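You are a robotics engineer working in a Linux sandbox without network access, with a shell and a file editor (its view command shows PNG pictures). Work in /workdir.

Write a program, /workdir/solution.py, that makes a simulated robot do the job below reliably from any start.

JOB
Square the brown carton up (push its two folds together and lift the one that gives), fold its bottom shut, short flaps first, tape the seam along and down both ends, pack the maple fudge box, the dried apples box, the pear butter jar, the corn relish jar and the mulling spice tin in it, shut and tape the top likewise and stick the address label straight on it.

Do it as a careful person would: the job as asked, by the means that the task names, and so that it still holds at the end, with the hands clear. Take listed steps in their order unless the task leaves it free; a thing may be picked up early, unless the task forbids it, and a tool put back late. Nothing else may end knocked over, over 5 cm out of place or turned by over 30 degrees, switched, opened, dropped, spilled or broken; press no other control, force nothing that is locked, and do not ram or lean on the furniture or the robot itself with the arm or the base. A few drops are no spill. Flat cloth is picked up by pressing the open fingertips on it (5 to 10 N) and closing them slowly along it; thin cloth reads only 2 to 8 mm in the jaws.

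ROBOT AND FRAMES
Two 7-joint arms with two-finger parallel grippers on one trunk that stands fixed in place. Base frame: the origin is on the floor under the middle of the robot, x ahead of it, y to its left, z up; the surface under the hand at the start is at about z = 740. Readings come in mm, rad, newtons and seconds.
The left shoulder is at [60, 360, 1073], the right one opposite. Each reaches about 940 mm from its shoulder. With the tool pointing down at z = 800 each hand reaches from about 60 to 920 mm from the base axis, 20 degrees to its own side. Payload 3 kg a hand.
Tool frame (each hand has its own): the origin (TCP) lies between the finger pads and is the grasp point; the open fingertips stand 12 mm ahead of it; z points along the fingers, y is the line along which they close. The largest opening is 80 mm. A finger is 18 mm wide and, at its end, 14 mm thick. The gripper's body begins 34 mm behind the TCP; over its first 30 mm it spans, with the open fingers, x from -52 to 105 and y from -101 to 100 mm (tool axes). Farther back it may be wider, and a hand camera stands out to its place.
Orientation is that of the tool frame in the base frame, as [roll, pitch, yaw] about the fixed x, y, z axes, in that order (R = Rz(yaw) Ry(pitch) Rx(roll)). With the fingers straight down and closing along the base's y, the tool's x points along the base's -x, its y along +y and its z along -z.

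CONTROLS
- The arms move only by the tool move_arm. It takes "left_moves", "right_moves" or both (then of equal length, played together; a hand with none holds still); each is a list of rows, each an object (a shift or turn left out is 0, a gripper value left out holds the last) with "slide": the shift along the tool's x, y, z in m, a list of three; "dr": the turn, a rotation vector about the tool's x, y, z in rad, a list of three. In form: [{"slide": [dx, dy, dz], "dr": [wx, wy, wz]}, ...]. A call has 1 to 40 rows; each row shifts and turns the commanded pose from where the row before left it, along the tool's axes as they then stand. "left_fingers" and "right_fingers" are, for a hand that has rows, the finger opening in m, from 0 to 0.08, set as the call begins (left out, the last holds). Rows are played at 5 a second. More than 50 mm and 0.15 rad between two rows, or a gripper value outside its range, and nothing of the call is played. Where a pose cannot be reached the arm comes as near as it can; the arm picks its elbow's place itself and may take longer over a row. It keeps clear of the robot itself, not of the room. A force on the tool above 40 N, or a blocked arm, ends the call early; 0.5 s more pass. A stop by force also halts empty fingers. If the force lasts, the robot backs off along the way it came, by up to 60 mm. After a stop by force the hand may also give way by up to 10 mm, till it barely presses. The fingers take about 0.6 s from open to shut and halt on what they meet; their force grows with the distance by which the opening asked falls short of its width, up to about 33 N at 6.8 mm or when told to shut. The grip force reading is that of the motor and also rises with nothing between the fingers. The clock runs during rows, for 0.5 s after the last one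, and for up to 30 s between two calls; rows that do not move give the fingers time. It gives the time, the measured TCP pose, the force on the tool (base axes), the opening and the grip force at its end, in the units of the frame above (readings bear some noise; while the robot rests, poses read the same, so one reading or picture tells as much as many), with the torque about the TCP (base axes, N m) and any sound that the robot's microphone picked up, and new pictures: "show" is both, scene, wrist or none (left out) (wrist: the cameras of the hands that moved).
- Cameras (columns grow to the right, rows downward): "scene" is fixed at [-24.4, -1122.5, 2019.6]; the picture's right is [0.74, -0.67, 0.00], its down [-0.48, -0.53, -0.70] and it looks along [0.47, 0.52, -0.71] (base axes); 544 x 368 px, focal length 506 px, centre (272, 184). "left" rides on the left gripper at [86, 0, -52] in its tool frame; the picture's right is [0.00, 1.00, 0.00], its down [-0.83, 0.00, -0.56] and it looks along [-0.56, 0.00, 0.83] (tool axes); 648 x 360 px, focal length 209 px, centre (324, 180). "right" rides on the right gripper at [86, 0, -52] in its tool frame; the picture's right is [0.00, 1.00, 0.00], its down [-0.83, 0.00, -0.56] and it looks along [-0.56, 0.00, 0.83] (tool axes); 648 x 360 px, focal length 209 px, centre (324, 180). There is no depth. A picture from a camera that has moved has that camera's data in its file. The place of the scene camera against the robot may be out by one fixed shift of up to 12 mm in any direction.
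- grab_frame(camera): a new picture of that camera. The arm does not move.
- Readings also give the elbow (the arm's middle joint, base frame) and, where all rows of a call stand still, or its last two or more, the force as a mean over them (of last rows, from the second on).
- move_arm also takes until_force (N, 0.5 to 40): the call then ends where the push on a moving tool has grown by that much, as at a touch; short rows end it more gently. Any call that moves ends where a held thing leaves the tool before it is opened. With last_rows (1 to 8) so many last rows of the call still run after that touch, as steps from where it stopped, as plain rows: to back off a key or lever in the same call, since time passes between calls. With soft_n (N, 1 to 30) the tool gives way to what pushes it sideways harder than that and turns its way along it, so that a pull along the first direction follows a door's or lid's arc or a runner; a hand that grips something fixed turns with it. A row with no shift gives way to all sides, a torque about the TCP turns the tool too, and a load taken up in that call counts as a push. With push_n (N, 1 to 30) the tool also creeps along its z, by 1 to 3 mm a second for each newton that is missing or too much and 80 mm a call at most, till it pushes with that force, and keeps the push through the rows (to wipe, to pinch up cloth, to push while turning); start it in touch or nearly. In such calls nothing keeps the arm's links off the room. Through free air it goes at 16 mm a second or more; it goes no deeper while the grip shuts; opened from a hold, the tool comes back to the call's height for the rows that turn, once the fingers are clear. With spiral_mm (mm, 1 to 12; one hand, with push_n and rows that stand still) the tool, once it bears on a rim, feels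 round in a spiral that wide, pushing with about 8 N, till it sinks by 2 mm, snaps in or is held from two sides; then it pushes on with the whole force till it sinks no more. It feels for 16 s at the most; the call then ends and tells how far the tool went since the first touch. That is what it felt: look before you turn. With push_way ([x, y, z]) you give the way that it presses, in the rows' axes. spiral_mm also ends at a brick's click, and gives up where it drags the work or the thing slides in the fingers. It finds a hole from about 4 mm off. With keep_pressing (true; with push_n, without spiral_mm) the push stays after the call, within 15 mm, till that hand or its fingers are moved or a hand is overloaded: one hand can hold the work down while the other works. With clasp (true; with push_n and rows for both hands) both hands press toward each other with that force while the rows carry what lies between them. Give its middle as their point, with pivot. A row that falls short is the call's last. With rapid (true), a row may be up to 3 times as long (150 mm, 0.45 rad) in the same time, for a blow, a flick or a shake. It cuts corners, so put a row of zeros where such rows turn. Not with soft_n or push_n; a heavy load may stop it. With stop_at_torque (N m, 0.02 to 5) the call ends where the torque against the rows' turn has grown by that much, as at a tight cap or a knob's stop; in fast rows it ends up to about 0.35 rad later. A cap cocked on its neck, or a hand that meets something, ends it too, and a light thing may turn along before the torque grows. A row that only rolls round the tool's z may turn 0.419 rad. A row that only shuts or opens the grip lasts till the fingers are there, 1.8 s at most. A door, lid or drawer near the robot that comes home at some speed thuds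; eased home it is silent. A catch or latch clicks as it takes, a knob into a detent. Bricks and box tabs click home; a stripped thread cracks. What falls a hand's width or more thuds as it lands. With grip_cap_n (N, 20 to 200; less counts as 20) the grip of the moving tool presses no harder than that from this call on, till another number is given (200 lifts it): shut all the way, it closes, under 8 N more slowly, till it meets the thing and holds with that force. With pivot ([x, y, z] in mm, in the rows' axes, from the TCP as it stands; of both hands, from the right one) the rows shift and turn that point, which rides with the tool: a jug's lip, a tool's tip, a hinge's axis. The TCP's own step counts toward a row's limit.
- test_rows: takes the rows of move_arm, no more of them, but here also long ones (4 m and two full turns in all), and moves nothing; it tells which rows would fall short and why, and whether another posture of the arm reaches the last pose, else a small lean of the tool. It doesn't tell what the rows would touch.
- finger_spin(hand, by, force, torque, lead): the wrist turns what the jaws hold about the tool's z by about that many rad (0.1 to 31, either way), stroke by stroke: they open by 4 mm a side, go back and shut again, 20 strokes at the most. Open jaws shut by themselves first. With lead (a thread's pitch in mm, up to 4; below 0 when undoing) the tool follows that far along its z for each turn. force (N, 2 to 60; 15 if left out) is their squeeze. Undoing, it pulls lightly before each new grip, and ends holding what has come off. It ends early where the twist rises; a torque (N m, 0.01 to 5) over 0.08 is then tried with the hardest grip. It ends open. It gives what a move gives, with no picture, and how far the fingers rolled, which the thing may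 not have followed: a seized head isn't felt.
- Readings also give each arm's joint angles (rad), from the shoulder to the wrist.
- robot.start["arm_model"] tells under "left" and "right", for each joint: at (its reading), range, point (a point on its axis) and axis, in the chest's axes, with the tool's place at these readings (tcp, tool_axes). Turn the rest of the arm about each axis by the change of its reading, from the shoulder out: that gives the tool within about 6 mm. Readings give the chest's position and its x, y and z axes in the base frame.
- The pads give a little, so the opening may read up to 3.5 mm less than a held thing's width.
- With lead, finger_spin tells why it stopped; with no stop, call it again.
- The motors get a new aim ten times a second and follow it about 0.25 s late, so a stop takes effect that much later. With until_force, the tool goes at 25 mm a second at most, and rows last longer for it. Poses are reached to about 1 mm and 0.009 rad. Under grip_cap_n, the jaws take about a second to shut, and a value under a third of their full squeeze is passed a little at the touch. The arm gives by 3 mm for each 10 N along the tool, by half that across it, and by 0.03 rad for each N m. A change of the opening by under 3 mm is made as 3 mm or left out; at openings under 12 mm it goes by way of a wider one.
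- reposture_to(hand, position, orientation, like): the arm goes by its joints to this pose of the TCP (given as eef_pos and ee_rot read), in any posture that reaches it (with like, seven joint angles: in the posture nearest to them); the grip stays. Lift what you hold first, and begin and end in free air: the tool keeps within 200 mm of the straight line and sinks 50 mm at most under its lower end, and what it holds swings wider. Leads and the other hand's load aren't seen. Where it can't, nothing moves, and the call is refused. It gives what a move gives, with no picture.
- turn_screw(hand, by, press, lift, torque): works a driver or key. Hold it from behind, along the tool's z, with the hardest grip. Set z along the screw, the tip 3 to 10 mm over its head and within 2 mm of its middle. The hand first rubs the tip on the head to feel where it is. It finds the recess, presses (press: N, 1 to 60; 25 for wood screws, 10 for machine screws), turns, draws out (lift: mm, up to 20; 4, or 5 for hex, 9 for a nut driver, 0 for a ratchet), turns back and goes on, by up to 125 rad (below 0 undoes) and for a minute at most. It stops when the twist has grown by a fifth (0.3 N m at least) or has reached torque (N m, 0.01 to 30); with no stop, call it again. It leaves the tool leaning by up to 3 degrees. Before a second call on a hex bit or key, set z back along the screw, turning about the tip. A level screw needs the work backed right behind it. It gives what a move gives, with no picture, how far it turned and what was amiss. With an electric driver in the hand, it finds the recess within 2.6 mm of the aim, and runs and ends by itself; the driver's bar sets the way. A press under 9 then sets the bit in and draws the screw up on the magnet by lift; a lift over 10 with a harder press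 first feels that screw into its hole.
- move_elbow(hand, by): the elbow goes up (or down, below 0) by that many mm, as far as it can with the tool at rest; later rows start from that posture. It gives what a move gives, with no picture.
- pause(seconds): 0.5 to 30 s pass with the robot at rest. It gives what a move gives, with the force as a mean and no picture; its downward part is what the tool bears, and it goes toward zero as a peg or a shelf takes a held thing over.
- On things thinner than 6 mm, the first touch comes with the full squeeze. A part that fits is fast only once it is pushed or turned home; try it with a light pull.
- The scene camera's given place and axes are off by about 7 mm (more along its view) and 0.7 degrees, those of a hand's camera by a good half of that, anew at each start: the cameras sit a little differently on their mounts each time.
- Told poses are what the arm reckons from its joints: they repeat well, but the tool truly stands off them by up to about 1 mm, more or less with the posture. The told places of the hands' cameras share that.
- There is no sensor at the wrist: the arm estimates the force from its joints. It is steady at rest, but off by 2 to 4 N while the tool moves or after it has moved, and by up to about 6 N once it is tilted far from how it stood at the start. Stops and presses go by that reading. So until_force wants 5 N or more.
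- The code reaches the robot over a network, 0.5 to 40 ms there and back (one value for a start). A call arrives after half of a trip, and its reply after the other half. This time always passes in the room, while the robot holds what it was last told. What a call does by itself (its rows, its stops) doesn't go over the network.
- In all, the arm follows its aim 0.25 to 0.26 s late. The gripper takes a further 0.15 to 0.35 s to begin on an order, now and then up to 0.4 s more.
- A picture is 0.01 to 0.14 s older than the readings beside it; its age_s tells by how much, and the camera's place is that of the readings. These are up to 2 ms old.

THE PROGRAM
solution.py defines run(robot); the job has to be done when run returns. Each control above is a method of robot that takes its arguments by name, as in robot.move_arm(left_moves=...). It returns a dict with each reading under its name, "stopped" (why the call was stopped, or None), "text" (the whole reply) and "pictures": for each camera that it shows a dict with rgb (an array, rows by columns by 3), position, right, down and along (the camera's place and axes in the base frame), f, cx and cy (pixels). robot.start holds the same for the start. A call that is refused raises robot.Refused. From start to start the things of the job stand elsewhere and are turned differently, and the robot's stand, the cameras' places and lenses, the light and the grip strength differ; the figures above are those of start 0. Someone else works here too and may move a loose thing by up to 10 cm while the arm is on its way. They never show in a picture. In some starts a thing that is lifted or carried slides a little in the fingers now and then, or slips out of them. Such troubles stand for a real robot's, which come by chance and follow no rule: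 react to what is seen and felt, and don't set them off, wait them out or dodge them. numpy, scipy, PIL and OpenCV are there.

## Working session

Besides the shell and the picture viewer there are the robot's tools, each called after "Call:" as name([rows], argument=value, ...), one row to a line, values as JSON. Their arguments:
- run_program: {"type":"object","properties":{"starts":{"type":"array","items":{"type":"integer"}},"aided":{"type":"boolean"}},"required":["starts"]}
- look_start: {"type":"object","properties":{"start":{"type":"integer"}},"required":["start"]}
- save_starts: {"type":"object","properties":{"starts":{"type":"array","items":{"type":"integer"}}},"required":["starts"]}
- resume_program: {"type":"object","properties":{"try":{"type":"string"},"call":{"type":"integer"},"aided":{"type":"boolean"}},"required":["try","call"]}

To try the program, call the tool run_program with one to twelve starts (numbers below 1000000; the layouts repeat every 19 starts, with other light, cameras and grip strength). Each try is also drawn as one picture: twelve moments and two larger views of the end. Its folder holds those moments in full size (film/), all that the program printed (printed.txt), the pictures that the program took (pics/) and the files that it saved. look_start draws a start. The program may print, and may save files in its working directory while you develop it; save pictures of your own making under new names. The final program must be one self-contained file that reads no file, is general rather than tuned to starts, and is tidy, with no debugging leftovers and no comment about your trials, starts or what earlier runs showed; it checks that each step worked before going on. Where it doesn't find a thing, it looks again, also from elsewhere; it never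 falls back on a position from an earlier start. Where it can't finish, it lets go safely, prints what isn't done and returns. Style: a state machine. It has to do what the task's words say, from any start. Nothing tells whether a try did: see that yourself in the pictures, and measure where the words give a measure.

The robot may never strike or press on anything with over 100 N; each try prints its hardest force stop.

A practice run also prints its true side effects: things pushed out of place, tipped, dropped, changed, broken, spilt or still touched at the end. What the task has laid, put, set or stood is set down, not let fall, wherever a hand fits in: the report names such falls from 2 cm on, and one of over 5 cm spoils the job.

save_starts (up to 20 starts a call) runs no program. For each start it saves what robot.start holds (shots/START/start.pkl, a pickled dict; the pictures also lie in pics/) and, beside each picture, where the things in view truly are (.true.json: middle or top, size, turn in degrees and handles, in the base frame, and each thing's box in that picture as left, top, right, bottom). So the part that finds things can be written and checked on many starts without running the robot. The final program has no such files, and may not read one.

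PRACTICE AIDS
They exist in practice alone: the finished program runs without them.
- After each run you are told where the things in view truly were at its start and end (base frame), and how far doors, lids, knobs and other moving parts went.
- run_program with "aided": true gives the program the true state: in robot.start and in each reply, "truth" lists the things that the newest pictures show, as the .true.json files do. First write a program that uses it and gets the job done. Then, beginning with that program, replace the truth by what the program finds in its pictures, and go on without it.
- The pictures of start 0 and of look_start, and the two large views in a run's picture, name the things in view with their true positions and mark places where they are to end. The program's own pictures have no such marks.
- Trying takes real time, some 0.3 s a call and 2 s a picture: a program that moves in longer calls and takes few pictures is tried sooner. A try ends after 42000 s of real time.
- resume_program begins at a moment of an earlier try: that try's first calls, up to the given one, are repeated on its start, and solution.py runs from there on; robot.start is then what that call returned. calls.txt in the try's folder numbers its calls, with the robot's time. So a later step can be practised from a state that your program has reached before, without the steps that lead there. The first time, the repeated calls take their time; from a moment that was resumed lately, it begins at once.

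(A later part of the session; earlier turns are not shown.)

```bash
cd /workdir && cat lg.sh && awk '/== run_tape/{c++} c>=1' runs/106_start58/log.txt | cut -c1-260 | head -70
```

```text
#!/bin/bash
# lg.sh run from-pattern to-pattern [width]
awk "!f&&/$2/{f=1;print;next} f{print} f&&/$3/{exit}" /workdir/runs/$1*/log.txt | sed 's/ t=[0-9]*//; s/  */ /g; s/\[ /[/g; s/ \]/]/g; s/heard: //; s/(the readings.*//; s/; the commanded.*//' | awk '/^ > roll/{sub(/ > roll/,">");printf "%s",$0;next} {printf "\n%s",$0}' | cut -c1-${4:-150}; echo
== run_tape #213 t=469 [ 43  28   1 107 -26  18  40] [-14  17  15 109 102  59  60]
  #214 t=471 R[ 724 -210 1122] e[ 0.3 -0.3  2.1] F[ 1.5 -2.3  3.1] w22.0 heard: rip
 > roll [-30.    7.3 -10. ] push 1.2 8.2
  #215 t=472 R[ 702 -196 1122] e[0.1 0.3 2. ] F[ 2.2 -1.6  3.5] w22.0 heard: rip
 > roll [ -4.    7.2 -10. ] push 1.4 8.6
  #216 t=474 L[ 548 -140  967] e[ 0.5  0.4 -2.1] F[ 3.4 -1.4  0.3] w80.0 
  #217 t=476 L[605 -11 968] e[-0.2 -0.5  0.3] F[ 0.5 -1.5  0.1] w20.2 
  #218 t=479 L[ 644 -101  954] e[ 0.5 -0.  -0. ] F[ 4.6 -0.9  2.2] w20.2 
  #219 t=481 L[ 644 -102  943] e[ 1.  -0.6  9.7] F[ 4.5 -1.  19.5] w20.2 
  #220 t=483 R[ 669 -175 1126] e[0.2 0.2 1.1] F[ 0.3 -2.2  4.2] w22.1 heard: rip
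 > roll [18.   7.2 -5. ] push 0.1 9.3
  #221 t=485 R[ 638 -156 1130] e[0.3 0.5 1.5] F[ 1.  -1.6  4.2] w22.1 heard: rip, rip
 > roll [38.   7.4  0. ] push 0.4 9.3
  #222 t=488 R[ 595 -128 1134] e[1.2 0.5 1.8] F[ 2.8 -2.1  4.4] w22.0 heard: rip
 > roll [63.   7.6  8. ] push 2.2 9.5
  #223 t=490 R[ 561 -107 1133] e[1.3 0.1 1.2] F[ 2.3 -3.2  2.2] w22.0 heard: rip
 > roll [83.   7.9 14. ] push 2.3 7.3
  #224 t=492 R[ 530  -89 1130] e[ 1.1 -0.4  1.3] F[ 1.3 -1.1  4.6] w22.0 heard: rip
 > roll [98.   7.6 20. ] push 0.4 9.7
  #225 t=501 R[ 421  -19 1064] e[ 0.8  0.9 -1.6] F[ 0.6 -1.7 -5.1] w22.0 
  #226 t=505 R[ 404   -9 1037] e[ 29.8 -17.5  70.3] F[ 0.4 -0.5 -5.1] w22.0 right hand out of reach, approached as far as the arm can: row 10 (row 10: joint 5 at its end (1 is at the shoulder); short by 3.0 mm and 0.017 rad)
   (72 s)
== recover #226 t=505 [-12  72  66  75  -6  61 -91] [ 97 -25 -60 158 163  48 -75]
  #227 t=506 R[ 401   -8 1038] e[ 26.5 -16.9 -10.8] F[ 0.5 -0.9 -4.9] w22.0 right hand out of reach, approached as far as the arm can: row 2 (row 2: joint 5 at its end (1 is at the shoulder); short by 7.0 mm and 0.0 rad)
  #228 t=512 R[ 614 -331 1152] e[-6.8 18.6 51.9] F[ 0.7 -0.3 -5. ] w22.0 right hand out of reach, approached as far as the arm can: row 30 (row 30: joint 5, 6 at its end (1 is at the shoulder); short by 20.0 mm and 0.0 rad) | heard: snap
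   (15 s)
== recover #228 t=512 [-12  72  66  75  -6  61 -91] [101 -84 -77 105 162 -32 -62]
  #229 t=513 R[ 613 -330 1149] e[-30.3 237.2 361.6] F[ 1.7  0.  -3.7] w22.0 right hand out of reach, approached as far as the arm can: row 1 (row 1: joint 5, 6 at its end (1 is at the shoulder); short by 9.0 mm and 0.052 rad)
   (2 s)
== recover #230 t=513 [-12  72  66  75  -6  61 -91] [101 -84 -77 105 162 -32 -62]
  #231 t=514 R[ 613 -330 1146] e[-30.7 237.2 359.1] F[ 1.  -0.2 -3.6] w22.0 right hand out of reach, approached as far as the arm can: row 1 (row 1: joint 5, 6 at its end (1 is at the shoulder); short by 9.0 mm and 0.052 rad)
   (2 s)
== recover #232 t=514 [-12  72  66  75  -6  61 -91] [101 -84 -77 105 161 -32 -62]
  #233 t=515 R[ 612 -331 1144] e[-31.3 236.7 356.7] F[ 1.3 -0.3 -3. ] w22.0 right hand out of reach, approached as far as the arm can: row 1 (row 1: joint 5, 6 at its end (1 is at the shoulder); short by 9.0 mm and 0.052 rad)
   (2 s)
== recover #234 t=515 [-12  72  66  75  -6  61 -91] [101 -84 -77 105 161 -32 -62]
  #235 t=516 R[ 612 -332 1142] e[-31.2 236.2 354.3] F[ 1.  -0.4 -3. ] w22.0 right hand out of reach, approached as far as the arm can: row 1 (row 1: joint 5, 6 at its end (1 is at the shoulder); short by 9.0 mm and 0.052 rad)
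   (2 s)
== recover #236 t=516 [-12  72  66  75  -6  61 -91] [101 -83 -78 105 163 -33 -65]
  #237 t=516 R[ 612 -332 1139] e[-31.8 236.2 351.3] F[ 0.  -0.7 -3.1] w22.0 right hand out of reach, approached as far as the arm can: row 1 (row 1: joint 5, 6 at its end (1 is at the shoulder); short by 9.0 mm and 0.052 rad)
   (2 s)
== give_up #238 t=516 [-12  72  66  75  -6  61 -91] [101 -83 -78 105 162 -33 -65]
  #239 t=517 R[ 612 -331 1136] e[-32.2 236.4 349. ] F[ 0.7 -0.3 -2.9] w22.0 right hand out of reach, approached as far as the arm can: row 1 (row 1: joint 5, 6 at its end (1 is at the shoulder); short by 9.0 mm and 0.052 rad)
   (2 s)
== report #240 t=517 [-12  72  66  75  -6  61 -91] [101 -83 -78 105 162 -33 -65]
   (0 s)
```

View /workdir/runs/106_start58/film.png

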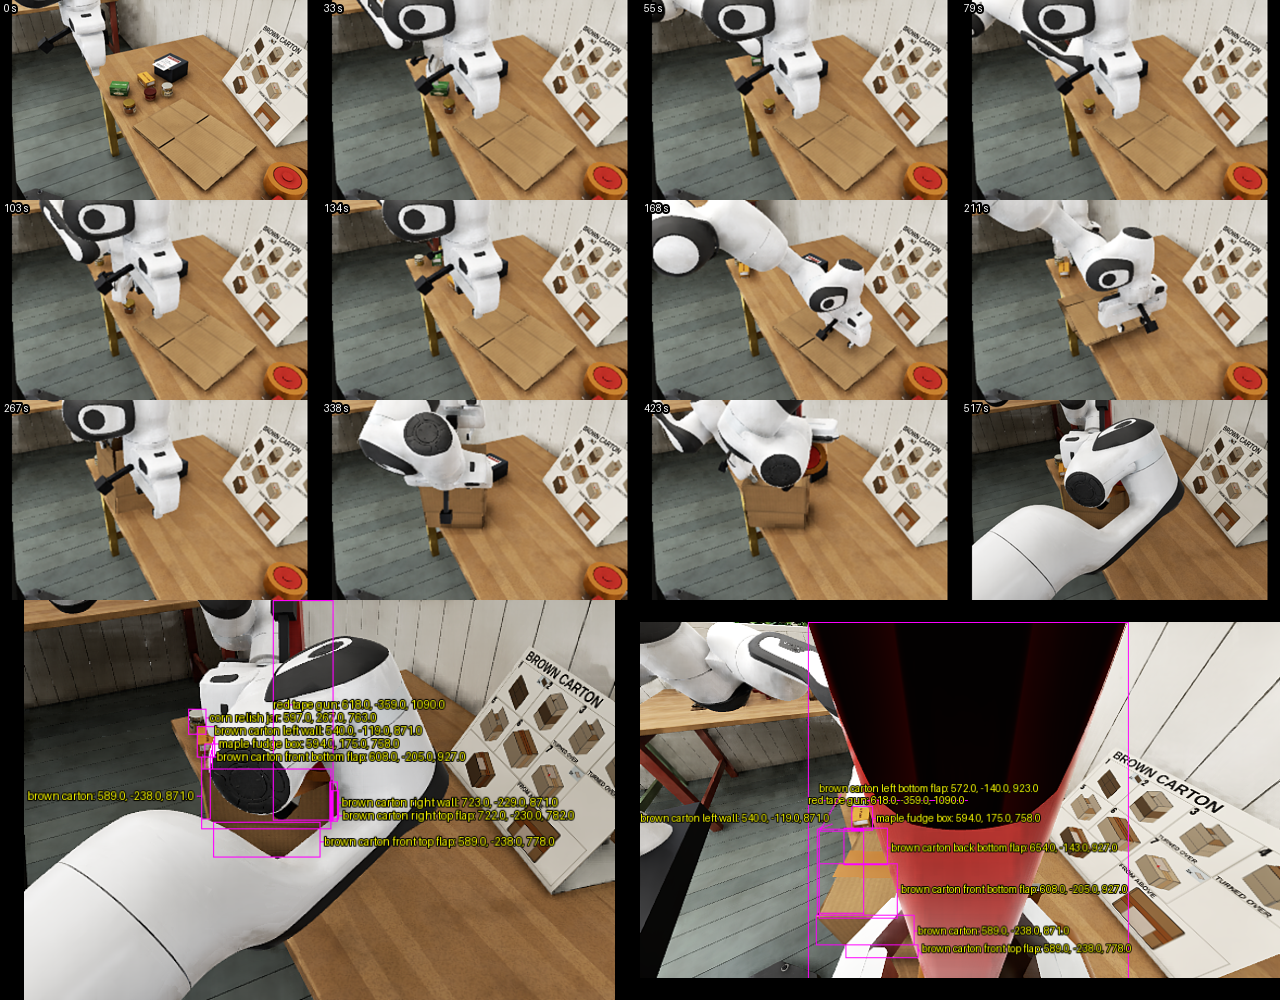

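```bash
cd /workdir && for d in runs/10[456]_start*; do echo -n "${d#runs/}: "; grep -h "== \(start_tape\|run_tape\|stow_gun\)" $d/log.txt | sed 's/.*== \([a-z]\)[a-z]*_\([a-z]*\) #[0-9]* t=[0-9]* \[[^]]*\]/\1\2/; s/  */ /g; s/\[ /[/' | tr '\n' ' '; echo; done; grep -h "see_carton" runs/106_start58/log.txt | cut -c1-100 | tail -3
```

```text
104_start43: stape [-22 -1 11 127 99 73 52] rtape [-14 17 16 109 101 60 61] sgun [108 -55 -83 150 154 29 -78] stape [-24 7 13 127 98 75 44] rtape [-16 25 18 108 101 63 53] sgun [-11 1 39 159 145 70 -32] 
104_start60: stape [-24 0 12 126 98 74 53] rtape [-18 18 19 108 99 59 61] sgun [107 -56 -82 148 153 26 -73] stape [-26 7 15 127 98 75 44] rtape [-18 25 20 108 100 62 53] sgun [-11 0 41 158 146 68 -32] 
104_start64: 
104_start68: stape [-21 -2 9 128 99 72 52] rtape [-16 17 18 109 103 59 59] sgun [110 -57 -84 148 154 28 -75] sgun [-27 48 1 89 25 22 -47] stape [-24 7 13 127 97 75 44] rtape [-16 25 19 108 100 62 53] sgun [-10 0 39 159 145 69 -32] sgun [-34 48 9 90 13 19 -40] 
104_start69: stape [-21 0 10 126 99 73 52] rtape [-16 18 18 108 101 60 60] sgun [109 -54 -84 150 152 30 -77] stape [-24 6 13 127 98 74 44] rtape [-17 25 19 108 101 63 52] sgun [-11 2 39 158 145 71 -33] 
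104_start71: stape [-21 3 15 122 100 69 52] rtape [-14 23 20 101 99 55 63] sgun [118 -57 -88 143 156 28 -83] sgun [-25 49 8 87 12 21 -38] 
105_start64: stape [-22 0 9 126 97 74 52] rtape [-16 18 18 108 101 61 61] sgun [106 -52 -81 150 148 28 -64] stape [-24 6 13 128 98 75 43] rtape [-16 25 19 108 101 62 53] sgun [-10 2 38 158 145 69 -33] 
105_start71: stape [-21 6 14 118 99 68 53] rtape [-13 26 19 97 98 56 64] sgun [118 -55 -88 139 150 25 -70] sgun [-24 49 8 88 12 20 -37] stape [-24 13 19 119 99 70 45] rtape [-15 32 23 98 99 57 56] sgun [-7 8 37 149 145 64 -35] sgun [-28 49 11 88 7 20 -34] 
105_start72: stape [-21 0 9 127 98 73 52] rtape [-14 17 15 108 100 60 62] sgun [109 -55 -84 150 156 30 -82] stape [-23 7 12 127 98 75 44] rtape [-16 25 18 108 100 63 54] sgun [-9 0 38 158 145 69 -32] 
105_start73: stape [-22 0 10 127 98 73 52] rtape [-17 18 18 108 100 60 61] sgun [108 -51 -82 150 150 30 -72] stape [-25 7 14 127 98 74 43] rtape [-17 25 20 108 101 62 53] sgun [-11 0 41 158 146 69 -32] 
105_start74: stape [-19 5 14 119 101 66 53] rtape [-12 25 19 98 100 54 63] sgun [122 -57 -91 138 153 27 -80] stape [-21 13 17 119 100 68 46] rtape [-12 32 20 97 100 57 56] sgun [-4 10 35 147 146 63 -35] 
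105_start75: stape [-21 0 10 126 98 72 53] rtape [-17 18 18 109 102 60 60] sgun [108 -55 -83 148 152 28 -71] stape [-24 7 14 126 97 75 44] rtape [-17 26 19 108 101 63 52] sgun [-11 1 39 159 144 70 -32] 
106_start58: stape [-20 -1 9 128 100 71 52] rtape [-14 17 15 109 102 59 60] 
106_start59: stape [-23 -1 11 128 100 72 52] rtape [-17 16 19 109 101 58 62] stape [-22 -4 11 131 100 73 51] rtape [-16 15 19 112 103 59 59] sgun [109 -60 -83 150 158 27 -82] stape [-24 7 13 127 98 74 44] rtape [-17 25 19 108 101 62 53] sgun [-10 2 38 158 145 70 -33] 
106_start63: stape [-22 0 11 127 99 72 52] 
106_start79: stape [-23 -1 11 127 99 72 52] rtape [-17 17 19 109 101 59 61] sgun [108 -57 -83 148 155 26 -75] stape [-26 7 15 127 97 75 44] rtape [-18 25 20 108 100 62 53] sgun [-12 1 40 158 144 70 -32] 
106_start80: stape [-21 -1 9 127 99 72 52] rtape [-15 17 17 108 101 59 61] sgun [109 -59 -84 147 157 26 -79] 
106_start81: stape [-22 0 10 127 98 74 52] rtape [-14 17 15 108 100 60 62] sgun [107 -56 -82 148 153 26 -74] stape [-25 7 13 127 98 75 44] rtape [-16 25 18 108 101 63 53] sgun [-10 1 38 158 145 70 -34] 
 >#140 see_carton [ 624.5 -172.1] 151.0 sk90 [ 0 55  0 56] true [  1.7  76.3 131. ] yaw+1 tilt90 fb0
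 >#143 see_carton [ 620.9 -172.5] 151.7 sk90 [ 0 55  0 56] true [ -0.3  74.2 131. ] yaw+0 tilt90 fb0
 >#155 see_carton [ 634.6 -174.2] 148.0 sk90 [84 90 90 90] true [  1.  77. 131.] yaw+2 tilt90 fb87 f
```

```bash
cd /workdir && grep -n "^==" runs/106_start59/log.txt | cut -c1-110 | sed -n 12,80p
```

```text
98:== stand #82 t=181 [ 14  34  18  99 -13  48 -50] [-15  19   9 121  -5  39 -92]
119:== bottom_short #102 t=244 [ 35  35  12  67  -7  77 -16] [ -8  -8  -5 129   0  58 -13]
128:== bottom_short #111 t=270 [ 10  -1  16 128  19  38 -49] [  -1   27    7   82   15   77 -114]
132:== turn #114 t=273 [ 11  25  14  85  -6  69 -77] [  6   0   4 121   0  58 -63]
145:== turn #127 t=303 [ 19  14  18 102  -4  64 -29] [   0   13    2  103    0   63 -108]
147:== long_flaps #127 t=303 [ 19  14  18 102  -4  64 -29] [   0   13    2  103    0   63 -108]
160:== check_flaps #139 t=333 [ 43  28   1 107 -27  18  40] [  -7   19   -6  136  103   85 -156]
166:== fetch_gun #144 t=345 [ 43  28   1 107 -27  18  41] [ -7  -8  -6 129   0  58 -13]
175:== recover #151 t=359 [ 43  28   2 107 -26  18  40] [-20  66   0  60   2  50 -42]
181:== fetch_gun #155 t=369 [ 43  28   2 107 -26  18  40] [ -7  -8  -6 129   0  58 -13]
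191:== hang_gun #163 t=385 [ 43  28   2 107 -26  18  40] [-20  64   0  61   2  51 -41]
198:== start_tape #168 t=402 [ 42  28   2 107 -26  18  40] [-23  -1  11 128 100  72  52]
250:== run_tape #195 t=439 [ 43  28   1 107 -27  18  41] [-17  16  19 109 101  58  62]
272:== recover #208 t=476 [-12  71  66  75  -5  60 -91] [ 59 -18 -17 159 163  48 -57]
299:== long_flaps #235 t=552 [ 17  15  19 101  -5  64 -31] [ -12   13   15  103   -3   63 -104]
301:== shut_again #235 t=552 [ 17  15  19 101  -5  64 -31] [ -12   13   15  103   -3   63 -104]
307:== check_flaps #240 t=565 [ 39  29   5 106 -28  18  38] [-19 -15   7 139  20  52 -85]
311:== recover #243 t=567 [ 39  29   5 106 -28  18  38] [ -11   13   14  103   -4   63 -105]
329:== long_flaps #261 t=611 [ 17  14  19 102  -5  63 -32] [ -13   12   17  104   -3   63 -104]
331:== shut_again #261 t=611 [ 17  14  19 102  -5  63 -32] [ -13   12   17  104   -3   63 -104]
337:== check_flaps #266 t=623 [ 38  28   6 107 -27  17  37] [-21 -16   8 141  21  51 -85]
341:== recover #269 t=626 [ 38  28   6 107 -27  18  37] [ -12   12   15  104   -3   63 -104]
359:== long_flaps #287 t=670 [ 17  13  18 103  -4  63 -32] [ -11   12   15  104   -3   63 -103]
361:== shut_again #287 t=670 [ 17  13  18 103  -4  63 -32] [ -11   12   15  104   -3   63 -103]
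367:== check_flaps #292 t=683 [ 39  28   4 108 -28  17  38] [-18 -16   6 141  20  52 -84]
371:== recover #295 t=685 [ 39  28   4 108 -28  17  38] [ -10   11   13  105   -3   62 -104]
389:== long_flaps #313 t=731 [ 17  13  18 103  -4  63 -32] [ -12   12   16  105   -4   63 -104]
391:== shut_again #313 t=731 [ 17  13  18 103  -4  63 -32] [ -12   12   16  105   -4   63 -104]
397:== check_flaps #318 t=743 [ 39  27   5 108 -29  17  39] [-19 -16   7 141  21  52 -85]
401:== recover #321 t=746 [ 39  27   5 108 -29  17  39] [ -11   12   15  105   -3   63 -104]
419:== long_flaps #339 t=792 [ 18  12  18 104  -4  63 -32] [ -13   12   17  105   -4   63 -103]
421:== shut_again #339 t=792 [ 18  12  18 104  -4  63 -32] [ -13   12   17  105   -4   63 -103]
427:== check_flaps #344 t=805 [ 39  27   5 109 -28  17  39] [-20 -17   9 142  21  52 -85]
431:== recover #347 t=808 [ 39  27   5 109 -28  17  39] [ -12   11   16  106   -3   62 -104]
449:== long_flaps #365 t=852 [ 18  12  18 105  -4  63 -32] [ -13   11   17  105   -4   63 -103]
451:== shut_again #365 t=852 [ 18  12  18 105  -4  63 -32] [ -13   11   17  105   -4   63 -103]
457:== check_flaps #370 t=864 [ 39  26   4 110 -30  17  41] [-20 -17   9 142  21  51 -85]
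463:== fetch_gun #375 t=874 [ 39  26   4 109 -30  17  41] [ -7  -8  -6 129  -1  58 -13]
473:== hang_gun #383 t=890 [ 39  26   4 109 -30  17  40] [-19  63   0  63   2  50 -38]
479:== start_tape #387 t=906 [ 39  26   4 109 -30  17  40] [-22  -4  11 131 100  73  51]
530:== run_tape #413 t=944 [ 39  26   4 109 -30  17  40] [-16  15  19 112 103  59  59]
573:== stow_gun #436 t=1000 [-18  71  69  84  -9  56 -89] [109 -60 -83 150 158  27 -82]
586:== check_tape #447 t=1031 [-18  71  69  84  -9  56 -89] [ 22  49 -54  90  48  54 -26]
595:== flip #454 t=1050 [ 19  12  17 104  -4  63 -33] [   2   10    0  106    0   62 -105]
612:== fold_out #471 t=1093 [ 15   8  13 121  -3  50 -25] [   3   27    9   93   -5   59 -107]
621:== pack #480 t=1117 [ 12   8  17 121  -3  50 -25] [   1   28   11   92   -6   59 -106]
638:== pack #496 t=1157 [43 41 -8 75  0 50 24] [ -8   2   8 131  21  43 -89]
650:== recover #507 t=1179 [  20   40   24   82  -11   70 -148] [ -9   4   8 129  19  44 -90]
672:== pack #530 t=1243 [ 36  30  18  89 -10  61  32] [ -14   44   24   69  -18   70 -145]
685:== pack #543 t=1280 [ 16   7  13 122  -2  50 -26] [   4   27    9   92   -4   59 -107]
697:== recover #554 t=1305 [  16   40   29   84  -15   71 -151] [ -4   0   4 133  21  42 -86]
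719:== pack #577 t=1372 [ 33  27  20  95 -10  59  26] [ -16   38   23   78  -15   65 -140]
732:== pack #590 t=1409 [ 16   8  13 121  -2  50 -26] [   4   27    8   93   -5   59 -107]
744:== recover #601 t=1435 [  16   40   29   84  -14   71 -152] [ -4   0   4 134  21  41 -86]
766:== pack #624 t=1504 [ 34  26  19  95 -10  59  26] [ -15   38   23   77  -15   66 -141]
779:== pack #637 t=1542 [ 16   8  13 122  -2  50 -26] [   4   27    8   92   -4   59 -107]
797:== pack #654 t=1582 [  15   37   30   81  -13   75 -149] [ -4   0   4 134  21  41 -86]
815:== pack #671 t=1618 [ 42  39 -11  79   4  48  15] [ -4   2   4 131  21  42 -88]
833:== pack #688 t=1654 [  20   33   18   84   -5   76 -158] [ -4   2   4 131  21  42 -88]
854:== pack #708 t=1698 [ 42  44 -13  66  12  80  11] [ -4   2   4 131  20  43 -87]
856:== top_short #708 t=1698 [ 42  44 -13  66  12  80  11] [ -4   2   4 131  20  43 -87]
867:== long_flaps #720 t=1723 [ 42   8 -13 121   2  50 -31] [   2   28   11   92   -6   59 -105]
884:== check_flaps #736 t=1769 [ 66  33 -26 119   7   4  22] [ -31   35   15  124   84   81 -158]
891:== fetch_gun #742 t=1784 [ 65  39 -21 107   5   9  19] [-10  -8  -3 129   0  58 -13]
901:== hang_gun #750 t=1800 [ 65  38 -20 107   5   9  19] [-19  63   0  63   2  50 -38]
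907:== start_tape #754 t=1817 [ 65  38 -20 107   5   9  19] [-24   7  13 127  98  74  44]
973:== run_tape #788 t=1862 [ 64  38 -20 107   5   9  19] [-17  25  19 108 101  62  53]
1010:== stow_gun #808 t=1915 [-15  76  64  81  -8  51 -92] [-10   2  38 158 145  70 -33]
1022:== check_tape #818 t=1942 [-15  76  64  81  -8  51 -92] [-14  34  -6  93   5  42  -3]
```

```bash
cd /workdir && sed -n '166,180p' runs/106_start59/log.txt | cut -c1-200; echo ...; sed -n '266,312p' runs/106_start59/log.txt | cut -c1-200; echo ...; sed -n '638,652p;660,672p' runs/106_start59/log.txt | cut -c1-200
```

```text
== fetch_gun #144 t=345 [ 43  28   1 107 -27  18  41] [ -7  -8  -6 129   0  58 -13]
  #145 t=348 R[ 740 -595  929] e[ 0.1  0.7 -1.3] F[-3.2  0.9 -0.4] w50.0 
 >#146 see_gun [ 741.7 -639.8] 21.0 true [ 0.2 -0.3 29. ] yaw+0 tilt0 sc0.77 0.7s
  #147 t=351 R[ 784 -624  836] e[ 0.1 -0.4  1. ] F[-1.3  0.  -1.2] w50.0 
 >#148 see_gun [ 739.7 -641.9] 20.7 true [ 2.9  0.9 29. ] yaw+0 tilt0 sc0.76 0.8s
  #149 t=356 R[ 774 -629  759] e[-0.2 -0.2 -0.9] F[-0.9  0.8  1.2] w50.0 
  #150 t=358 R[ 787 -624  753] e[0.1 0.  1.5] F[-2.1  0.3  4.2] w32.0 
  #151 t=359 R[ 787 -623  753] e[0.1 0.7 1.7] F[-0.5  1.4  1. ] w22.0 g45 stopped in row 1 (right hand): the force on the tool passed its limit at 40 N (the readings are from after the stop); the comm
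   (27 s)
== recover #151 t=359 [ 43  28   2 107 -26  18  40] [-20  66   0  60   2  50 -42]
  #152 t=360 R[ 788 -624  753] e[ 0.4 -1.1  0. ] F[0.2 0.3 1.9] w46.1 
  #153 t=361 R[ 786 -625  782] e[ 0.4 -1.  -0.9] F[-1.3  0.3 -3.3] w46.0 
  #154 t=365 R[ 786 -625 1109] e[-0.4 -1.4  0.8] F[-0.6 -0.2 -2.1] w46.0 
  #155 t=369 repose R[ 540 -480 1059] e[-245.9  143.9  -48.7] F[-2.2  0.1  0.2] w46.0 
   (14 s)
...
 > roll [83.   4.5 14. ] push -5.8 8.1
  #206 t=464 R[ 526  -90 1134] e[-1.4  1.3  9.3] F[0.1 0.1 1.4] w22.0 heard: rip
 > roll [98.   4.4 20. ] push -5.7 7.0
  #207 t=473 R[ 415  -22 1078] e[-2.7  1.1 13.5] F[-1.3  0.2 -4.1] w22.0 
  #208 t=476 R[ 399  -12 1053] e[ 26.2 -16.3  87. ] F[ 0.6  1.  -3.6] w22.0 right hand out of reach, approached as far as the arm can: row 10 (row 10: joint 5 at its end (1 is at the shoulder); short 
   (77 s)
== recover #208 t=476 [-12  71  66  75  -5  60 -91] [ 59 -18 -17 159 163  48 -57]
  #209 t=477 R[ 395  -10 1055] e[ 26.2 -16.8 -10.4] F[-0.3  0.5 -5.5] w22.0 right hand out of reach, approached as far as the arm can: row 2 (row 2: joint 5 at its end (1 is at the shoulder); short by
  #210 t=484 R[ 621 -351 1097] e[ 0.4  0.2 -1.5] F[ 0.5  3.3 -2.7] w22.0 heard: snap
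  #211 t=487 repose R[ 620 -351 1099] e[-0.5  0.3  0.4] F[-0.2  0.6 -6.1] w22.0 
  #212 t=495 R[ 645 -569  788] e[ 0.3 -1.4  0.7] F[-2.1  1.9 -4.9] w22.0 
  #213 test every row is in reach
  #214 t=499 R[ 784 -621  773] e[ 0.5 -1.3  1. ] F[-0.6  1.2 -5.3] w22.0 
  #215 t=501 R[ 784 -620  753] e[0.1 0.  0.9] F[-1.3  1.4 -1.2] w22.0 
  #216 t=502 R[ 784 -620  753] e[ 0.1 -0.2  1.1] F[-1.1  1.8  1.2] w50.2 
  #217 t=504 R[ 784 -621  835] e[-0.1 -1.2 -0.2] F[-1.8  1.5 -2.2] w50.0 
  #218 t=505 R[ 781 -622  866] e[ 0.1 -0.6  0.9] F[-0.2 -0.3 -1.1] w50.0 
  #219 t=508 R[ 780 -623 1108] e[-0.8 -2.4 -0.5] F[-1.3  1.4 -0.8] w50.0 
  #220 t=511 repose R[ 540 -480 1060] e[-240.8  140.8  -48. ] F[-0.8  0.3  1.7] w50.0 
  #221 t=512 L[653 -82 950] e[-1.8 -0.5 -9.6] F[-0.1  0.  -0.5] w20.2 
  #222 t=514 L[ 653  -83 1099] e[-2.1 -2.  -9.2] F[0.1 1.1 0.3] w20.2 
  #223 t=517 repose L[ 520  330 1060] e[-134.7  411.6  -47.7] F[ 0.1 -0.8  0.6] w20.2 
  #224 t=521 L[ 620  150 1047] e[-0.2 -0.4 -1. ] F[1.  2.3 0.5] w80.0 R[ 620 -380 1047] e[ 0.  -0.2 -0.5] F[-2.4  1.3  0. ] w80.0 
  #227 t=524 L[ 701  130 1048] e[ 0.8  0.1 -0.2] F[-1.2  1.1  2.5] w80.0 R[ 699 -480 1050] e[-0.6 -0.4  1.8] F[-1.7  1.5 -1.4] w80.0 
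  #230 t=530 L[ 619  -19 1048] e[-0.7  0.7  0.3] F[0.4 0.4 0.6] w80.0 R[ 700 -449 1047] e[ 0.   0.6 -0.5] F[-1.7  1.5 -2.8] w80.0 
  #233 t=552 L[ 573   -2 1059] e[-0.2 -0.2  0.8] F[0.8 1.6 1.2] w80.0 R[ 681 -340 1058] e[ 0.3 -0.4  0.1] F[-1.4 -1.1 -0.2] w80.0 
 >#235 see_carton [ 626.4 -172.2] 150.3 sk90 [88 55 89 56] true [  2.6  74.9 131. ] yaw+1 tilt90 fb88 kb90 kw92 lb89 lw87 rb89 rw87 sc0.47 3.0s
 >#235 see_good maple  [801.5 305.4] true [-1.4 -1.  18. ] yaw-0 tilt0 sc0.67 0.2s
 >#235 see_good dried  [696.8 253. ] true [-0.7 -1.  22. ] yaw-1 tilt0 sc0.76 0.2s
 >#235 see_good pear   [708.2 324.9] true [-2.  -0.9 23. ] yaw-54 tilt0 sc0.62 0.1s
 >#235 see_good corn   [609.8 266.2] true [-1.8 -0.3 23. ] yaw-58 tilt0 sc0.72 0.1s
 >#235 see_good mulli  [799.  223.2] true [-1.   0.8 20. ] yaw+32 tilt0 sc0.63 0.1s
   (130 s)
== long_flaps #235 t=552 [ 17  15  19 101  -5  64 -31] [ -12   13   15  103   -3   63 -104]
   (0 s)
== shut_again #235 t=552 [ 17  15  19 101  -5  64 -31] [ -12   13   15  103   -3   63 -104]
  #236 t=559 L[ 570 -149 1031] e[-0.4  0.4 -0.5] F[1.2 0.9 2.6] w80.0 R[ 519 -422 1049] e[ 0.1 -0.4  0.8] F[-1.2  1.6  0.2] w80.0 
 >#238 see_carton [ 624.8 -171. ] 150.3 sk90 [88 55 89 56] true [  0.6  75.2 131. ] yaw+1 tilt90 fb88 kb90 kw92 lb89 lw87 rb89 rw87 sc0.41 2.1s
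  #239 t=562 L[ 571 -149  987] e[-0.   0.   0.5] F[-0.1  1.5  1.9] w80.0 
  #240 t=565 L[ 570 -150  944] e[-0.4 -1.3  9.7] F[-3.3  3.8 17.6] w79.9 
   (14 s)
== check_flaps #240 t=565 [ 39  29   5 106 -28  18  38] [-19 -15   7 139  20  52 -85]
  #241 t=567 R[ 678 -340 1058] e[-0.7  0.1 -0.5] F[-1.9 -0.2 -1. ] w80.0 
 >#243 see_carton [ 627.8 -172.8] 149.6 sk90 [69 90 93 90] true [  2.1  76.9 131. ] yaw+1 tilt90 fb88 kb90 kw92 lb89 lw87 rb89 rw87 sc0.42 2.3s
   (7 s)
== recover #243 t=567 [ 39  29   5 106 -28  18  38] [ -11   13   14  103   -4   63 -105]
  #244 t=571 R[ 678 -340 1088] e[ 0.5 -0.3  0.7] F[-0.8  1.  -2.1] w80.0 
...
== pack #496 t=1157 [43 41 -8 75  0 50 24] [ -8   2   8 131  21  43 -89]
  #497 t=1158 R[ 599 -343  975] e[ 0.1 -0.1  0. ] F[-1.   3.2 -0.5] w80.0 
  #498 t=1164 L[696 254 837] e[-0.4 -0.6  0.8] F[0.2 0.3 2.4] w65.4 
 >#499 see_good dried  [695.2 250.6] true [-3.4 -0.2 22. ] yaw+0 tilt0 sc0.71 0.4s
  #500 t=1167 L[695 252 786] e[-0.2  0.3  0.1] F[-0.3  0.6  2.8] w65.4 
  #501 t=1169 L[695 252 786] e[-0.2  0.4  0.1] F[-0.1  0.6  2.8] w48.7 g18 
  #502 t=1171 L[696 252 811] e[ 0.3 -0.   0.6] F[ 1.9  0.2 -0.6] w48.7 
  #503 t=1173 L[705 143 811] e[-0.3  0.4  0.5] F[ 0.7 -0.3 -0.3] w48.7 
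  #504 t=1177 L[674 153 923] e[0.4 1.8 0.3] F[0.9 0.1 0.8] w48.7 
  #505 t=1179 L[576 -82 922] e[-0.9 -0.4 -0.4] F[-0.4  0.4  0.8] w48.7 
 >#507 see_carton [ 639.3 -184. ] -165.8 sk91 [-80   0 -78   0] true [  6.7 151.   57. ] yaw+1 tilt88 ft-80 kb89 kt-75 kw92 rb89 rw87 sc0.27 2.8s
   (30 s)
== recover #507 t=1179 [  20   40   24   82  -11   70 -148] [ -9   4   8 129  19  44 -90]
  #508 t=1183 R[ 598 -350 1004] e[ 0.2 -0.5 -0.1] F[-1.5  0.4 -1.4] w80.0 
  #509 t=1184 R[ 597 -349 1035] e[-0.3 -0.2  0.1] F[-0.5  0.  -2.5] w80.0 
  #517 t=1203 L[ 697  258 1034] e[ 0.  -0.6 -0.3] F[ 0.2  1.3 -0.3] w64.7 
  #518 t=1206 repose L[ 520  330 1060] e[-177.5   71.8   25.2] F[1.2 0.3 1.3] w64.7 
  #519 t=1208 L[ 621  150 1009] e[ 1.1  0.4 -0.7] F[-0.1  1.7  1.5] w79.7 R[ 620 -379 1010] e[ 0.1  1.3 -0.4] F[-2.  -0.1 -0.3] w80.0 
  #522 t=1212 L[700 130 975] e[-0.5  0.5  0.4] F[0.2 0.7 2.2] w79.7 R[ 700 -480  975] e[ 0.  -0.4  0.2] F[-0.2  2.5 -1.1] w80.0 
  #525 t=1217 L[620 -21 976] e[-0.1 -0.7  0.9] F[1.9 0.9 1.6] w79.7 R[ 700 -450  976] e[ 0.4 -0.4  1.2] F[ 0.6 -0.4 -1.2] w80.0 
  #528 t=1243 L[ 490 -182  983] e[ 0.4  0.4 -1.5] F[0.9 1.5 0.5] w79.7 R[ 806 -339  983] e[-0.1  0.6 -1.8] F[-0.8 -0.7 -0.7] w80.0 
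 >#530 see_carton [ 648.9 -262.7] -164.6 sk91 [-81  -3 -76  -4] true [-2.  72.4 57. ] yaw-0 tilt88 ft-80 kt-75 kw92 lw87 rb89 rw87 sc0.49 3.1s
 >#530 see_good dried  [695.7 253.5] true [-0.6  0.2 22. ] yaw-1 tilt0 sc0.75 0.1s
 >#530 see_good pear   [708.  326.3] true [-0.7 -0.2 23. ] yaw-54 tilt0 sc0.62 0.1s
 >#530 see_good corn   [609.  266.7] true [-1.5  0.5 23. ] yaw-58 tilt0 sc0.69 0.1s
 >#530 see_good mulli  [796.7 222.6] true [ 1.3  1.4 20. ] yaw+32 tilt0 sc0.60 0.1s
   (85 s)
== pack #530 t=1243 [ 36  30  18  89 -10  61  32] [ -14   44   24   69  -18   70 -145]
```

```bash
cd /workdir && awk '/== start_tape/{c++} c>=1' runs/106_start63/log.txt | cut -c1-220 | head -40; echo; awk '/== pack/{c++} c>=2' runs/106_start80/log.txt | cut -c1-220 | head -45
```

```text
== start_tape #167 t=405 [ 44  28   0 107 -25  17  39] [-22   0  11 127  99  72  52]
  #168 t=407 R[ 760 -225 1149] e[-0.9  1.6 -1.2] F[-1.8 -0.4 -2.9] w22.1 
 > roll [-70  38 -10] push -1.3 -2.9
 >#169 hanging [ 2.9  0.  -0. ] true [ 0.5 -0.1 28.8] [93.8 17.7 29.1] in fit [96.9 17.7 28.7] 0.6s
  #170 test every row is in reach
  #171 t=413 R[ 913 -315  954] e[-0.9  1.9 -0.6] F[-0.8  1.2 -0.7] w22.1 
 > roll [-138.  -52.  -56.] push -1.3 -0.7
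  #172 t=414 R[ 910 -313  955] e[-0.8  1.7 -0.1] F[-0.5 -0.8 -2.6] w22.1 
 > roll [-134.  -52.  -56.] push -0.0 -2.6
  #173 t=415 R[ 907 -313  954] e[-0.  -0.6 -0.7] F[-0.6  0.  -3.5] w22.1 
 > roll [-130.  -52.  -56.] push -0.5 -0.9
  #174 t=415 R[ 904 -311  954] e[-0.1  0.4 -0.6] F[-0.2 -0.4 -3.6] w22.1 
 > roll [-127.  -52.  -56.] push 0.1 -1.0
  #175 t=416 R[ 902 -310  954] e[ 0.3 -0.4 -0.3] F[ 0.  -0.5 -1.9] w22.1 
 > roll [-124.  -52.  -56.] push 0.3 0.7
  #176 t=417 R[ 899 -309  955] e[ 0.1 -0.3  0. ] F[ 0.6 -1.2 -3.7] w22.1 heard: rip
 > roll [-121.  -52.  -56.] push 1.2 -1.1
  #177 t=418 R[ 898 -309  955] e[ 1.5 -2.3  0.6] F[ 4.5 -3.  -4.3] w22.1 
 > roll [-118.  -52.  -56.] push 5.4 -1.7
  #178 t=418 R[ 902 -309  957] e[-0.1  0.6 -0.2] F[-2.3  0.2 -4. ] w22.1 
 > roll [-120.5  -52.   -56. ] push -2.1 -1.4
  #179 t=419 R[ 897 -309  958] e[ 1.4 -3.1  0.7] F[ 4.7 -3.3 -3.1] w22.1 
 > roll [-112.5  -52.   -56. ] push 5.7 -0.5
  #180 t=420 R[ 896 -308  965] e[ 0.8 -2.1 -0.3] F[ 3.8 -2.9 -4.1] w22.3 
 > roll [-112.5  -44.   -56. ] push 4.8 -1.5
  #181 t=421 R[ 896 -308  973] e[ 0.7 -1.6 -0.5] F[ 3.7 -2.6 -5.2] w22.3 
 > roll [-112.5  -36.   -56. ] push 4.5 -2.6
  #182 t=422 R[ 896 -308  981] e[ 0.5 -1.9 -0.1] F[ 3.4 -2.8 -4. ] w22.3 heard: rip
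 > roll [-112.5  -28.   -56. ] push 4.4 -1.4
  #183 t=423 R[ 896 -308  988] e[ 0.5 -1.6 -0.8] F[ 3.6 -3.1 -3.7] w22.3 
 > roll [-112.5  -20.   -56. ] push 4.7 -1.1
  #184 t=424 R[ 896 -308  997] e[ 0.8 -1.8 -0.7] F[ 1.5 -2.  -3.6] w22.3 heard: rip
 > roll [-112.5  -12.   -56. ] push 2.3 -1.0
  #185 t=425 R[ 894 -307  996] e[ 1.7 -3.1  0.2] F[ 6.4 -4.3 -2.4] w22.5 
 > roll [-109.   -13.5  -56. ] push 7.7 0.2
  #186 t=426 R[ 895 -307 1005] e[-0.1 -1.1 -0.6] F[ 1.9 -2.3 -4.6] w22.5 heard: rip
 > roll [-112.5   -4.   -56. ] push 2.8 -2.0
  #187 t=427 R[ 893 -307 1004] e[ 0.9 -2.9  0. ] F[ 6.8 -4.3 -2.2] w22.5 
 > roll [-109.    -5.5  -56. ] push 8.1 0.4
  #188 t=428 R[ 896 -307 1010] e[ 0.5 -0.8 -0.6] F[ 2.4 -1.9 -3.4] w22.5 

== pack #273 t=639 [ 45  40 -10  77   1  49  20] [ -9   1   8 133  21  42 -88]
  #274 t=640 R[ 584 -335  975] e[-0.5 -0.2  0.6] F[-0.7  2.5  0.1] w80.0 
  #275 t=646 L[777 243 838] e[-1.1 -0.   2.1] F[ 0.4 -0.9  1.1] w65.1 
 >#276 see_good dried  [777.6 241.6] true [ 0.8 -0.4 22. ] yaw+0 tilt0 sc0.73 0.4s
  #277 t=649 L[778 243 785] e[ 0.4  0.  -0.4] F[ 0.7 -0.4  0.4] w65.1 
  #278 t=651 L[778 243 785] e[ 0.3  0.  -0.4] F[ 0.5 -0.1 -0.2] w48.5 g20 
  #279 t=652 L[778 243 810] e[ 0.1  0.3 -0.6] F[-0.1  0.1 -1. ] w48.5 
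  #280 t=654 L[712 147 811] e[-0.3  0.9  0.6] F[ 0.4 -0.8 -0.7] w48.5 
  #281 t=658 L[680 156 923] e[-0.2  0.7 -0.2] F[-0.3  0.4 -0.7] w48.3 
  #282 t=661 L[573 -72 922] e[-1.   1.1 -0.5] F[ 0.   0.5 -2. ] w48.3 
 >#284 see_carton [635.7 -67.6] 162.9 sk92 [-79   0 -78   0] true [-103.5  236.4   57. ] yaw+32 tilt90 ft-78 kb90 kt-75 kw92 rb89 rw87 sc0.22 2.9s
   (32 s)
== recover #284 t=661 [  18   39   26   85  -12   70 -150] [ -9   2   8 132  20  43 -88]
  #285 t=664 R[ 584 -335  979] e[  1.5   6.1 -25.6] F[0.3 1.  0.3] w80.0 stopped in row 1 (left hand): the held thing left the tool; the commanded pose is now the measured one
  #286 t=665 R[ 584 -336 1035] e[ 0.  -0.2  0.2] F[-0.8  0.2  0.5] w80.0 
  #287 t=668 repose R[ 540 -480 1060] e[ -44.5 -144.9   25.5] F[ 0.4  1.4 -0.2] w80.0 
  #288 t=675 L[778 241 815] e[-0.  -1.6 -0.8] F[-0.2  0.4 -0.1] w0.0 
  #289 t=675 L[778 244 807] e[-0.2  0.6  0.9] F[-0.3 -1.1  0.4] w0.0 
  #290 t=678 L[778 244 784] e[-0.   0.7 -0.1] F[ 1.2 -0.7 -0.3] w0.0 
   (16 s)
== recover #290 t=678 [   0   55    8   77    6   50 -105] [-11  -8  -2 129   0  58 -13]
  #291 t=678 R[ 540 -480 1090] e[ 0.1  0.4 -0.6] F[-0.8 -0.2 -0.3] w80.0 
  #292 t=679 R[ 540 -480 1090] e[-0.   0.1 -0.3] F[-0.8 -0.5  0. ] w80.0 
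  #293 t=680 repose R[ 540 -480 1060] e[  0.4   0.3 -30.1] F[-0.3  1.2  0.6] w80.0 
  #294 t=681 L[779 250 813] e[-0.4  0.3 -0.4] F[ 2.1 -0.1 -1.6] w0.0 
  #295 t=684 L[ 780  248 1036] e[-0.3 -1.2  1.3] F[-0.3  0.1 -0.3] w0.0 
  #296 t=687 repose L[ 520  330 1060] e[-259.8   80.8   25.3] F[-0.3 -0.9  1.4] w0.0 
  #297 t=690 L[639 139 974] e[-0.8 -0.6 -1.1] F[-0.4  0.3 -0.5] w80.0 R[ 700 -230  975] e[-0.4  0.1  0.1] F[-0.3 -0.2  0.6] w80.0 
  #300 t=692 L[ 619  150 1010] e[-0.6  0.1  0.4] F[ 0.7 -1.  -1.1] w80.0 R[ 619 -380 1010] e[-0.6  0.1  0.5] F[0.5 1.4 0.9] w80.0 
  #303 t=696 L[700 131 974] e[ 0.3  0.6 -0.6] F[-0.1 -0.9 -0.3] w80.0 R[ 700 -481  974] e[-0.4 -0.9 -0.4] F[-0.1  1.6 -0.3] w80.0 
  #306 t=728 L[481 -99 986] e[ 0.5 -0.7  1.2] F[ 1.2 -1.2  0. ] w80.0 R[ 775 -294  985] e[-0.2  0.2  0.1] F[-0.8  0.2 -0.6] w80.0 
 >#308 see_carton [ 642.4 -249.8] -164.9 sk92 [-78   1 -75  -5] true [-3.5 77.8 57. ] yaw-0 tilt90 ft-78 kt-75 kw92 lb89 lw87 rw87 sc0.56 3.6s
 >#308 see_good dried ('box', 75, 50, 44) [584.1 -66.7] true [ 0.7 -1.1 22. ] yaw-0 tilt0 sc0.36 1.4s
 >#308 see_good pear   [622.6 281.2] true [ 1.4 -0.3 23. ] yaw-67 tilt0 sc0.64 0.1s
 >#308 see_good corn   [582.2 200.4] true [-0.2 -1.4 23. ] yaw+88 tilt0 sc0.69 0.1s
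 >#308 see_good mulli  [696.6 252.8] true [ 0.9 -0.4 20. ] yaw-28 tilt0 sc0.59 0.1s
   (81 s)
== pack #308 t=728 [ 28  18  20 107  -8  54  20] [ -12   37   23   80  -15   65 -134]
  #309 t=737 L[ 520  330 1059] e[-0.5  0.4 -1.2] F[ 1.5 -0.4 -0.3] w80.0 
  #310 t=738 repose L[ 520  330 1060] e[ 0.2 -0.5  1.3] F[ 1.3 -1.3 -0.8] w80.0 
  #311 t=745 R[ 744 -222  958] e[ 0.2  0.4 -0.8] F[ 0.  -0.4  0.4] w40.0 
 >#313 see_carton [ 641.5 -251. ] -164.5 sk92 [-78   1 -75  -5] true [-4.2 76.9 57. ] yaw-0 tilt90 fb89 ft-78 kt-75 kw92 lb89 lw87 sc0.59 2.7s
  #314 t=750 R[ 743 -223  909] e[-0.7 -0.2 -0.1] F[-0.5  1.   1.5] w40.0 
  #315 t=752 R[ 743 -223  910] e[-0.8 -0.2  1.1] F[-1.3  1.1  1.5] w3.2 g43 
  #316 t=756 R[ 738 -100  911] e[0.5 0.5 1.5] F[-0.7 -0.6 -0.4] w3.2 
```

```bash
cd /workdir && awk '/== start_tape/{c++} c>=1' runs/106_start63/log.txt | cut -c1-200 | sed -n '41,58p'; grep "see_gun\|^==" runs/106_start63/log.txt | tail -22 | cut -c1-160; grep "see_carton" runs/106_start59/log.txt | sed -n '10,32p' | cut -c1-75
```

```text
 > roll [-112.5    1.8  -56. ] push 3.1 -0.8
  #189 t=429 R[ 893 -307 1010] e[ 0.8 -2.5  0.6] F[ 6.7 -3.8 -2.4] w22.5 
 > roll [-109.     0.3  -56. ] push 7.7 0.2
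  #190 t=433 R[ 874 -293 1060] e[ 55.1 -31.9 -53.7] F[-1.3 -0.1  1.4] w0.0 heard: snap, thud | stopped in row 17 (right hand): the held thing left the tool; the commanded pose is now the measured one
   (54 s)
== recover #190 t=433 [ 44  28   0 107 -25  17  39] [-16  46  15  75  91  64 101]
  #191 t=435 R[ 874 -292 1060] e[-0.2  0.1  0.3] F[-1.3 -0.2  1.4] w23.9 
  #192 t=436 R[ 859 -318 1061] e[-0.6  0.5  0.4] F[-0.7  1.3 -0.1] w23.9 
  #193 t=437 R[ 859 -319 1108] e[-0.6 -0.2 -0.2] F[-1.7  0.2  0.9] w23.9 
  #194 t=440 repose R[ 540 -480 1060] e[-319.3 -161.2  -47.9] F[0.9 0.6 0.1] w23.9 
   (9 s)
== check_flaps #194 t=440 [ 44  28   0 107 -25  17  39] [ -8  -8  -5 129  -1  58 -13]
  #195 t=441 L[ 566 -152  948] e[-1.8 -2.9 16.5] F[ 0.   1.2 11.1] w79.8 
  #196 t=445 R[ 686 -341 1057] e[-0.   0.2 -0.5] F[ 0.6 -0.6  0.1] w79.8 
 >#198 see_carton [ 633.7 -172.7] 149.9 sk89 [75 90 79 90] true [  0.2  76.8 131. ] yaw+1 tilt90 fb76 kb85 kw92 lb89 lt1 lw87 rb89 sc0.51 2.3s
   (10 s)
== recover #198 t=445 [ 44  28   0 107 -25  17  39] [  -1   14    3  101    0   63 -106]
  #199 t=449 R[ 686 -342 1088] e[ 0.3 -0.1  0.2] F[ 1.2  0.  -0.5] w79.8 
== long_flaps #216 t=491 [ 19  12  17 104  -4  63 -27] [ -12   16   17  100   -5   64 -108]
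== shut_again #216 t=491 [ 19  12  17 104  -4  63 -27] [ -12   16   17  100   -5   64 -108]
== check_flaps #221 t=504 [ 40  28   3 106 -31  20  45] [-20 -11   8 136  20  53 -88]
== fetch_gun #226 t=514 [ 40  28   3 106 -31  20  45] [-11  -8  -2 129   0  58 -13]
 >#228 see_gun [ 846.2 -262.3] 0.0 true - sc0.19 1.9s
== recover #228 t=517 [ 40  28   3 106 -31  20  45] [ 5 33  1 94 -1 41  0]
== fetch_gun #231 t=524 [ 40  28   3 106 -31  20  45] [ -6  -8  -7 129  -1  58 -13]
 >#233 see_gun [ 846.2 -262.3] 0.0 true - sc0.18 1.9s
== recover #233 t=528 [ 40  28   3 106 -31  20  45] [ 5 33  0 94  0 42  0]
== fetch_gun #236 t=535 [ 40  28   3 106 -31  20  45] [ -5  -8  -7 129  -1  58 -12]
 >#238 see_gun [ 846.2 -262.3] 0.0 true - sc0.18 1.9s
== recover #238 t=539 [ 40  28   3 106 -31  20  45] [ 5 33  0 94  0 42  0]
== fetch_gun #241 t=547 [ 40  28   3 106 -31  20  45] [ -5  -8  -8 129  -1  58 -12]
 >#243 see_gun [ 846.2 -262.3] 0.0 true - sc0.19 1.6s
== recover #243 t=551 [ 40  28   3 106 -31  20  45] [ 6 33  0 94  0 42  0]
== fetch_gun #246 t=558 [ 40  28   3 106 -31  20  45] [ -5  -8  -8 129  -1  58 -12]
 >#248 see_gun [ 846.2 -262.3] 0.0 true - sc0.19 1.7s
== recover #248 t=561 [ 41  28   3 106 -31  20  45] [ 6 33  0 94  0 42  0]
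== fetch_gun #251 t=568 [ 40  28   3 106 -31  20  45] [ -4  -8  -8 129  -1  58 -13]
 >#253 see_gun [ 846.2 -262.3] 0.0 true - sc0.20 1.7s
== give_up #253 t=570 [ 41  28   3 106 -31  20  45] [ 6 34  0 93  0 42  0]
== report #259 t=582 [  1 -14   2 136   0  58   3] [ -4  -8  -8 129  -1  58 -12]
 >#243 see_carton [ 627.8 -172.8] 149.6 sk90 [69 90 93 90] true [  2.1  76.
 >#261 see_carton [ 622.4 -169.5] 149.8 sk90 [88 55 89 56] true [  3.   75.
 >#264 see_carton [ 620.7 -168.2] 150.0 sk90 [88 55 89 56] true [  1.2  75.
 >#269 see_carton [ 623.2 -172.3] 149.1 sk90 [70 90 81 90] true [  3.2  74.
 >#287 see_carton [ 620.3 -167.8] 150.1 sk90 [88 54 88 56] true [  2.   75.
 >#290 see_carton [ 618.2 -166.9] 150.1 sk90 [88 54 88 56] true [ -0.1  75.
 >#295 see_carton [ 621.6 -167.9] 149.2 sk90 [69 90 86 90] true [  2.3  77.
 >#313 see_carton [ 618.7 -165.9] 150.4 sk90 [88 55 88 56] true [  1.9  74.
 >#316 see_carton [ 617.4 -164.6] 150.6 sk90 [88 55 88 56] true [  0.6  75.
 >#321 see_carton [ 619.9 -168.8] 149.4 sk90 [69 90 87 90] true [  3.1  75.
 >#339 see_carton [ 615.8 -164.2] 150.4 sk90 [88 55 89 56] true [  1.7  75.
 >#342 see_carton [ 614.1 -162.9] 150.7 sk90 [88 55 89 56] true [  0.   75.
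 >#347 see_carton [ 617.5 -166.3] 149.7 sk90 [69 90 93 90] true [  3.3  74.
 >#365 see_carton [ 613.7 -162.1] 150.9 sk90 [88 55 88 56] true [  2.8  74.
 >#368 see_carton [ 611.2 -160.9] 150.7 sk90 [88 55 88 56] true [ -0.3  74.
 >#373 see_carton [ 614.6 -163.1] 149.5 sk90 [85 90 84 90] true [  2.   76.
 >#454 see_carton [ 615.3 -164.4] 151.3 sk90 [90 90 90 90] true [  2.5  75.
 >#457 see_carton [ 616.4 -164.7] 149.6 sk90 [90 90 90 90] true [  1.4  75.
 >#471 see_carton [638.  -69.2] 163.5 sk91 [0 0 0 0] true [-2.3 78.4 62. ] 
 >#474 see_carton [637.6 -70.5] 163.0 sk91 [0 0 0 0] true [-3.1 77.  62. ] 
 >#480 see_carton [637.2 -69.6] 163.7 sk91 [-80   0 -78   0] true [-3.7 77.
 >#490 see_carton [638.4 -73.7] 165.4 sk91 [-80   0 -78   0] true [ 0.8 73.
 >#507 see_carton [ 639.3 -184. ] -165.8 sk91 [-80   0 -78   0] true [  6.7
```

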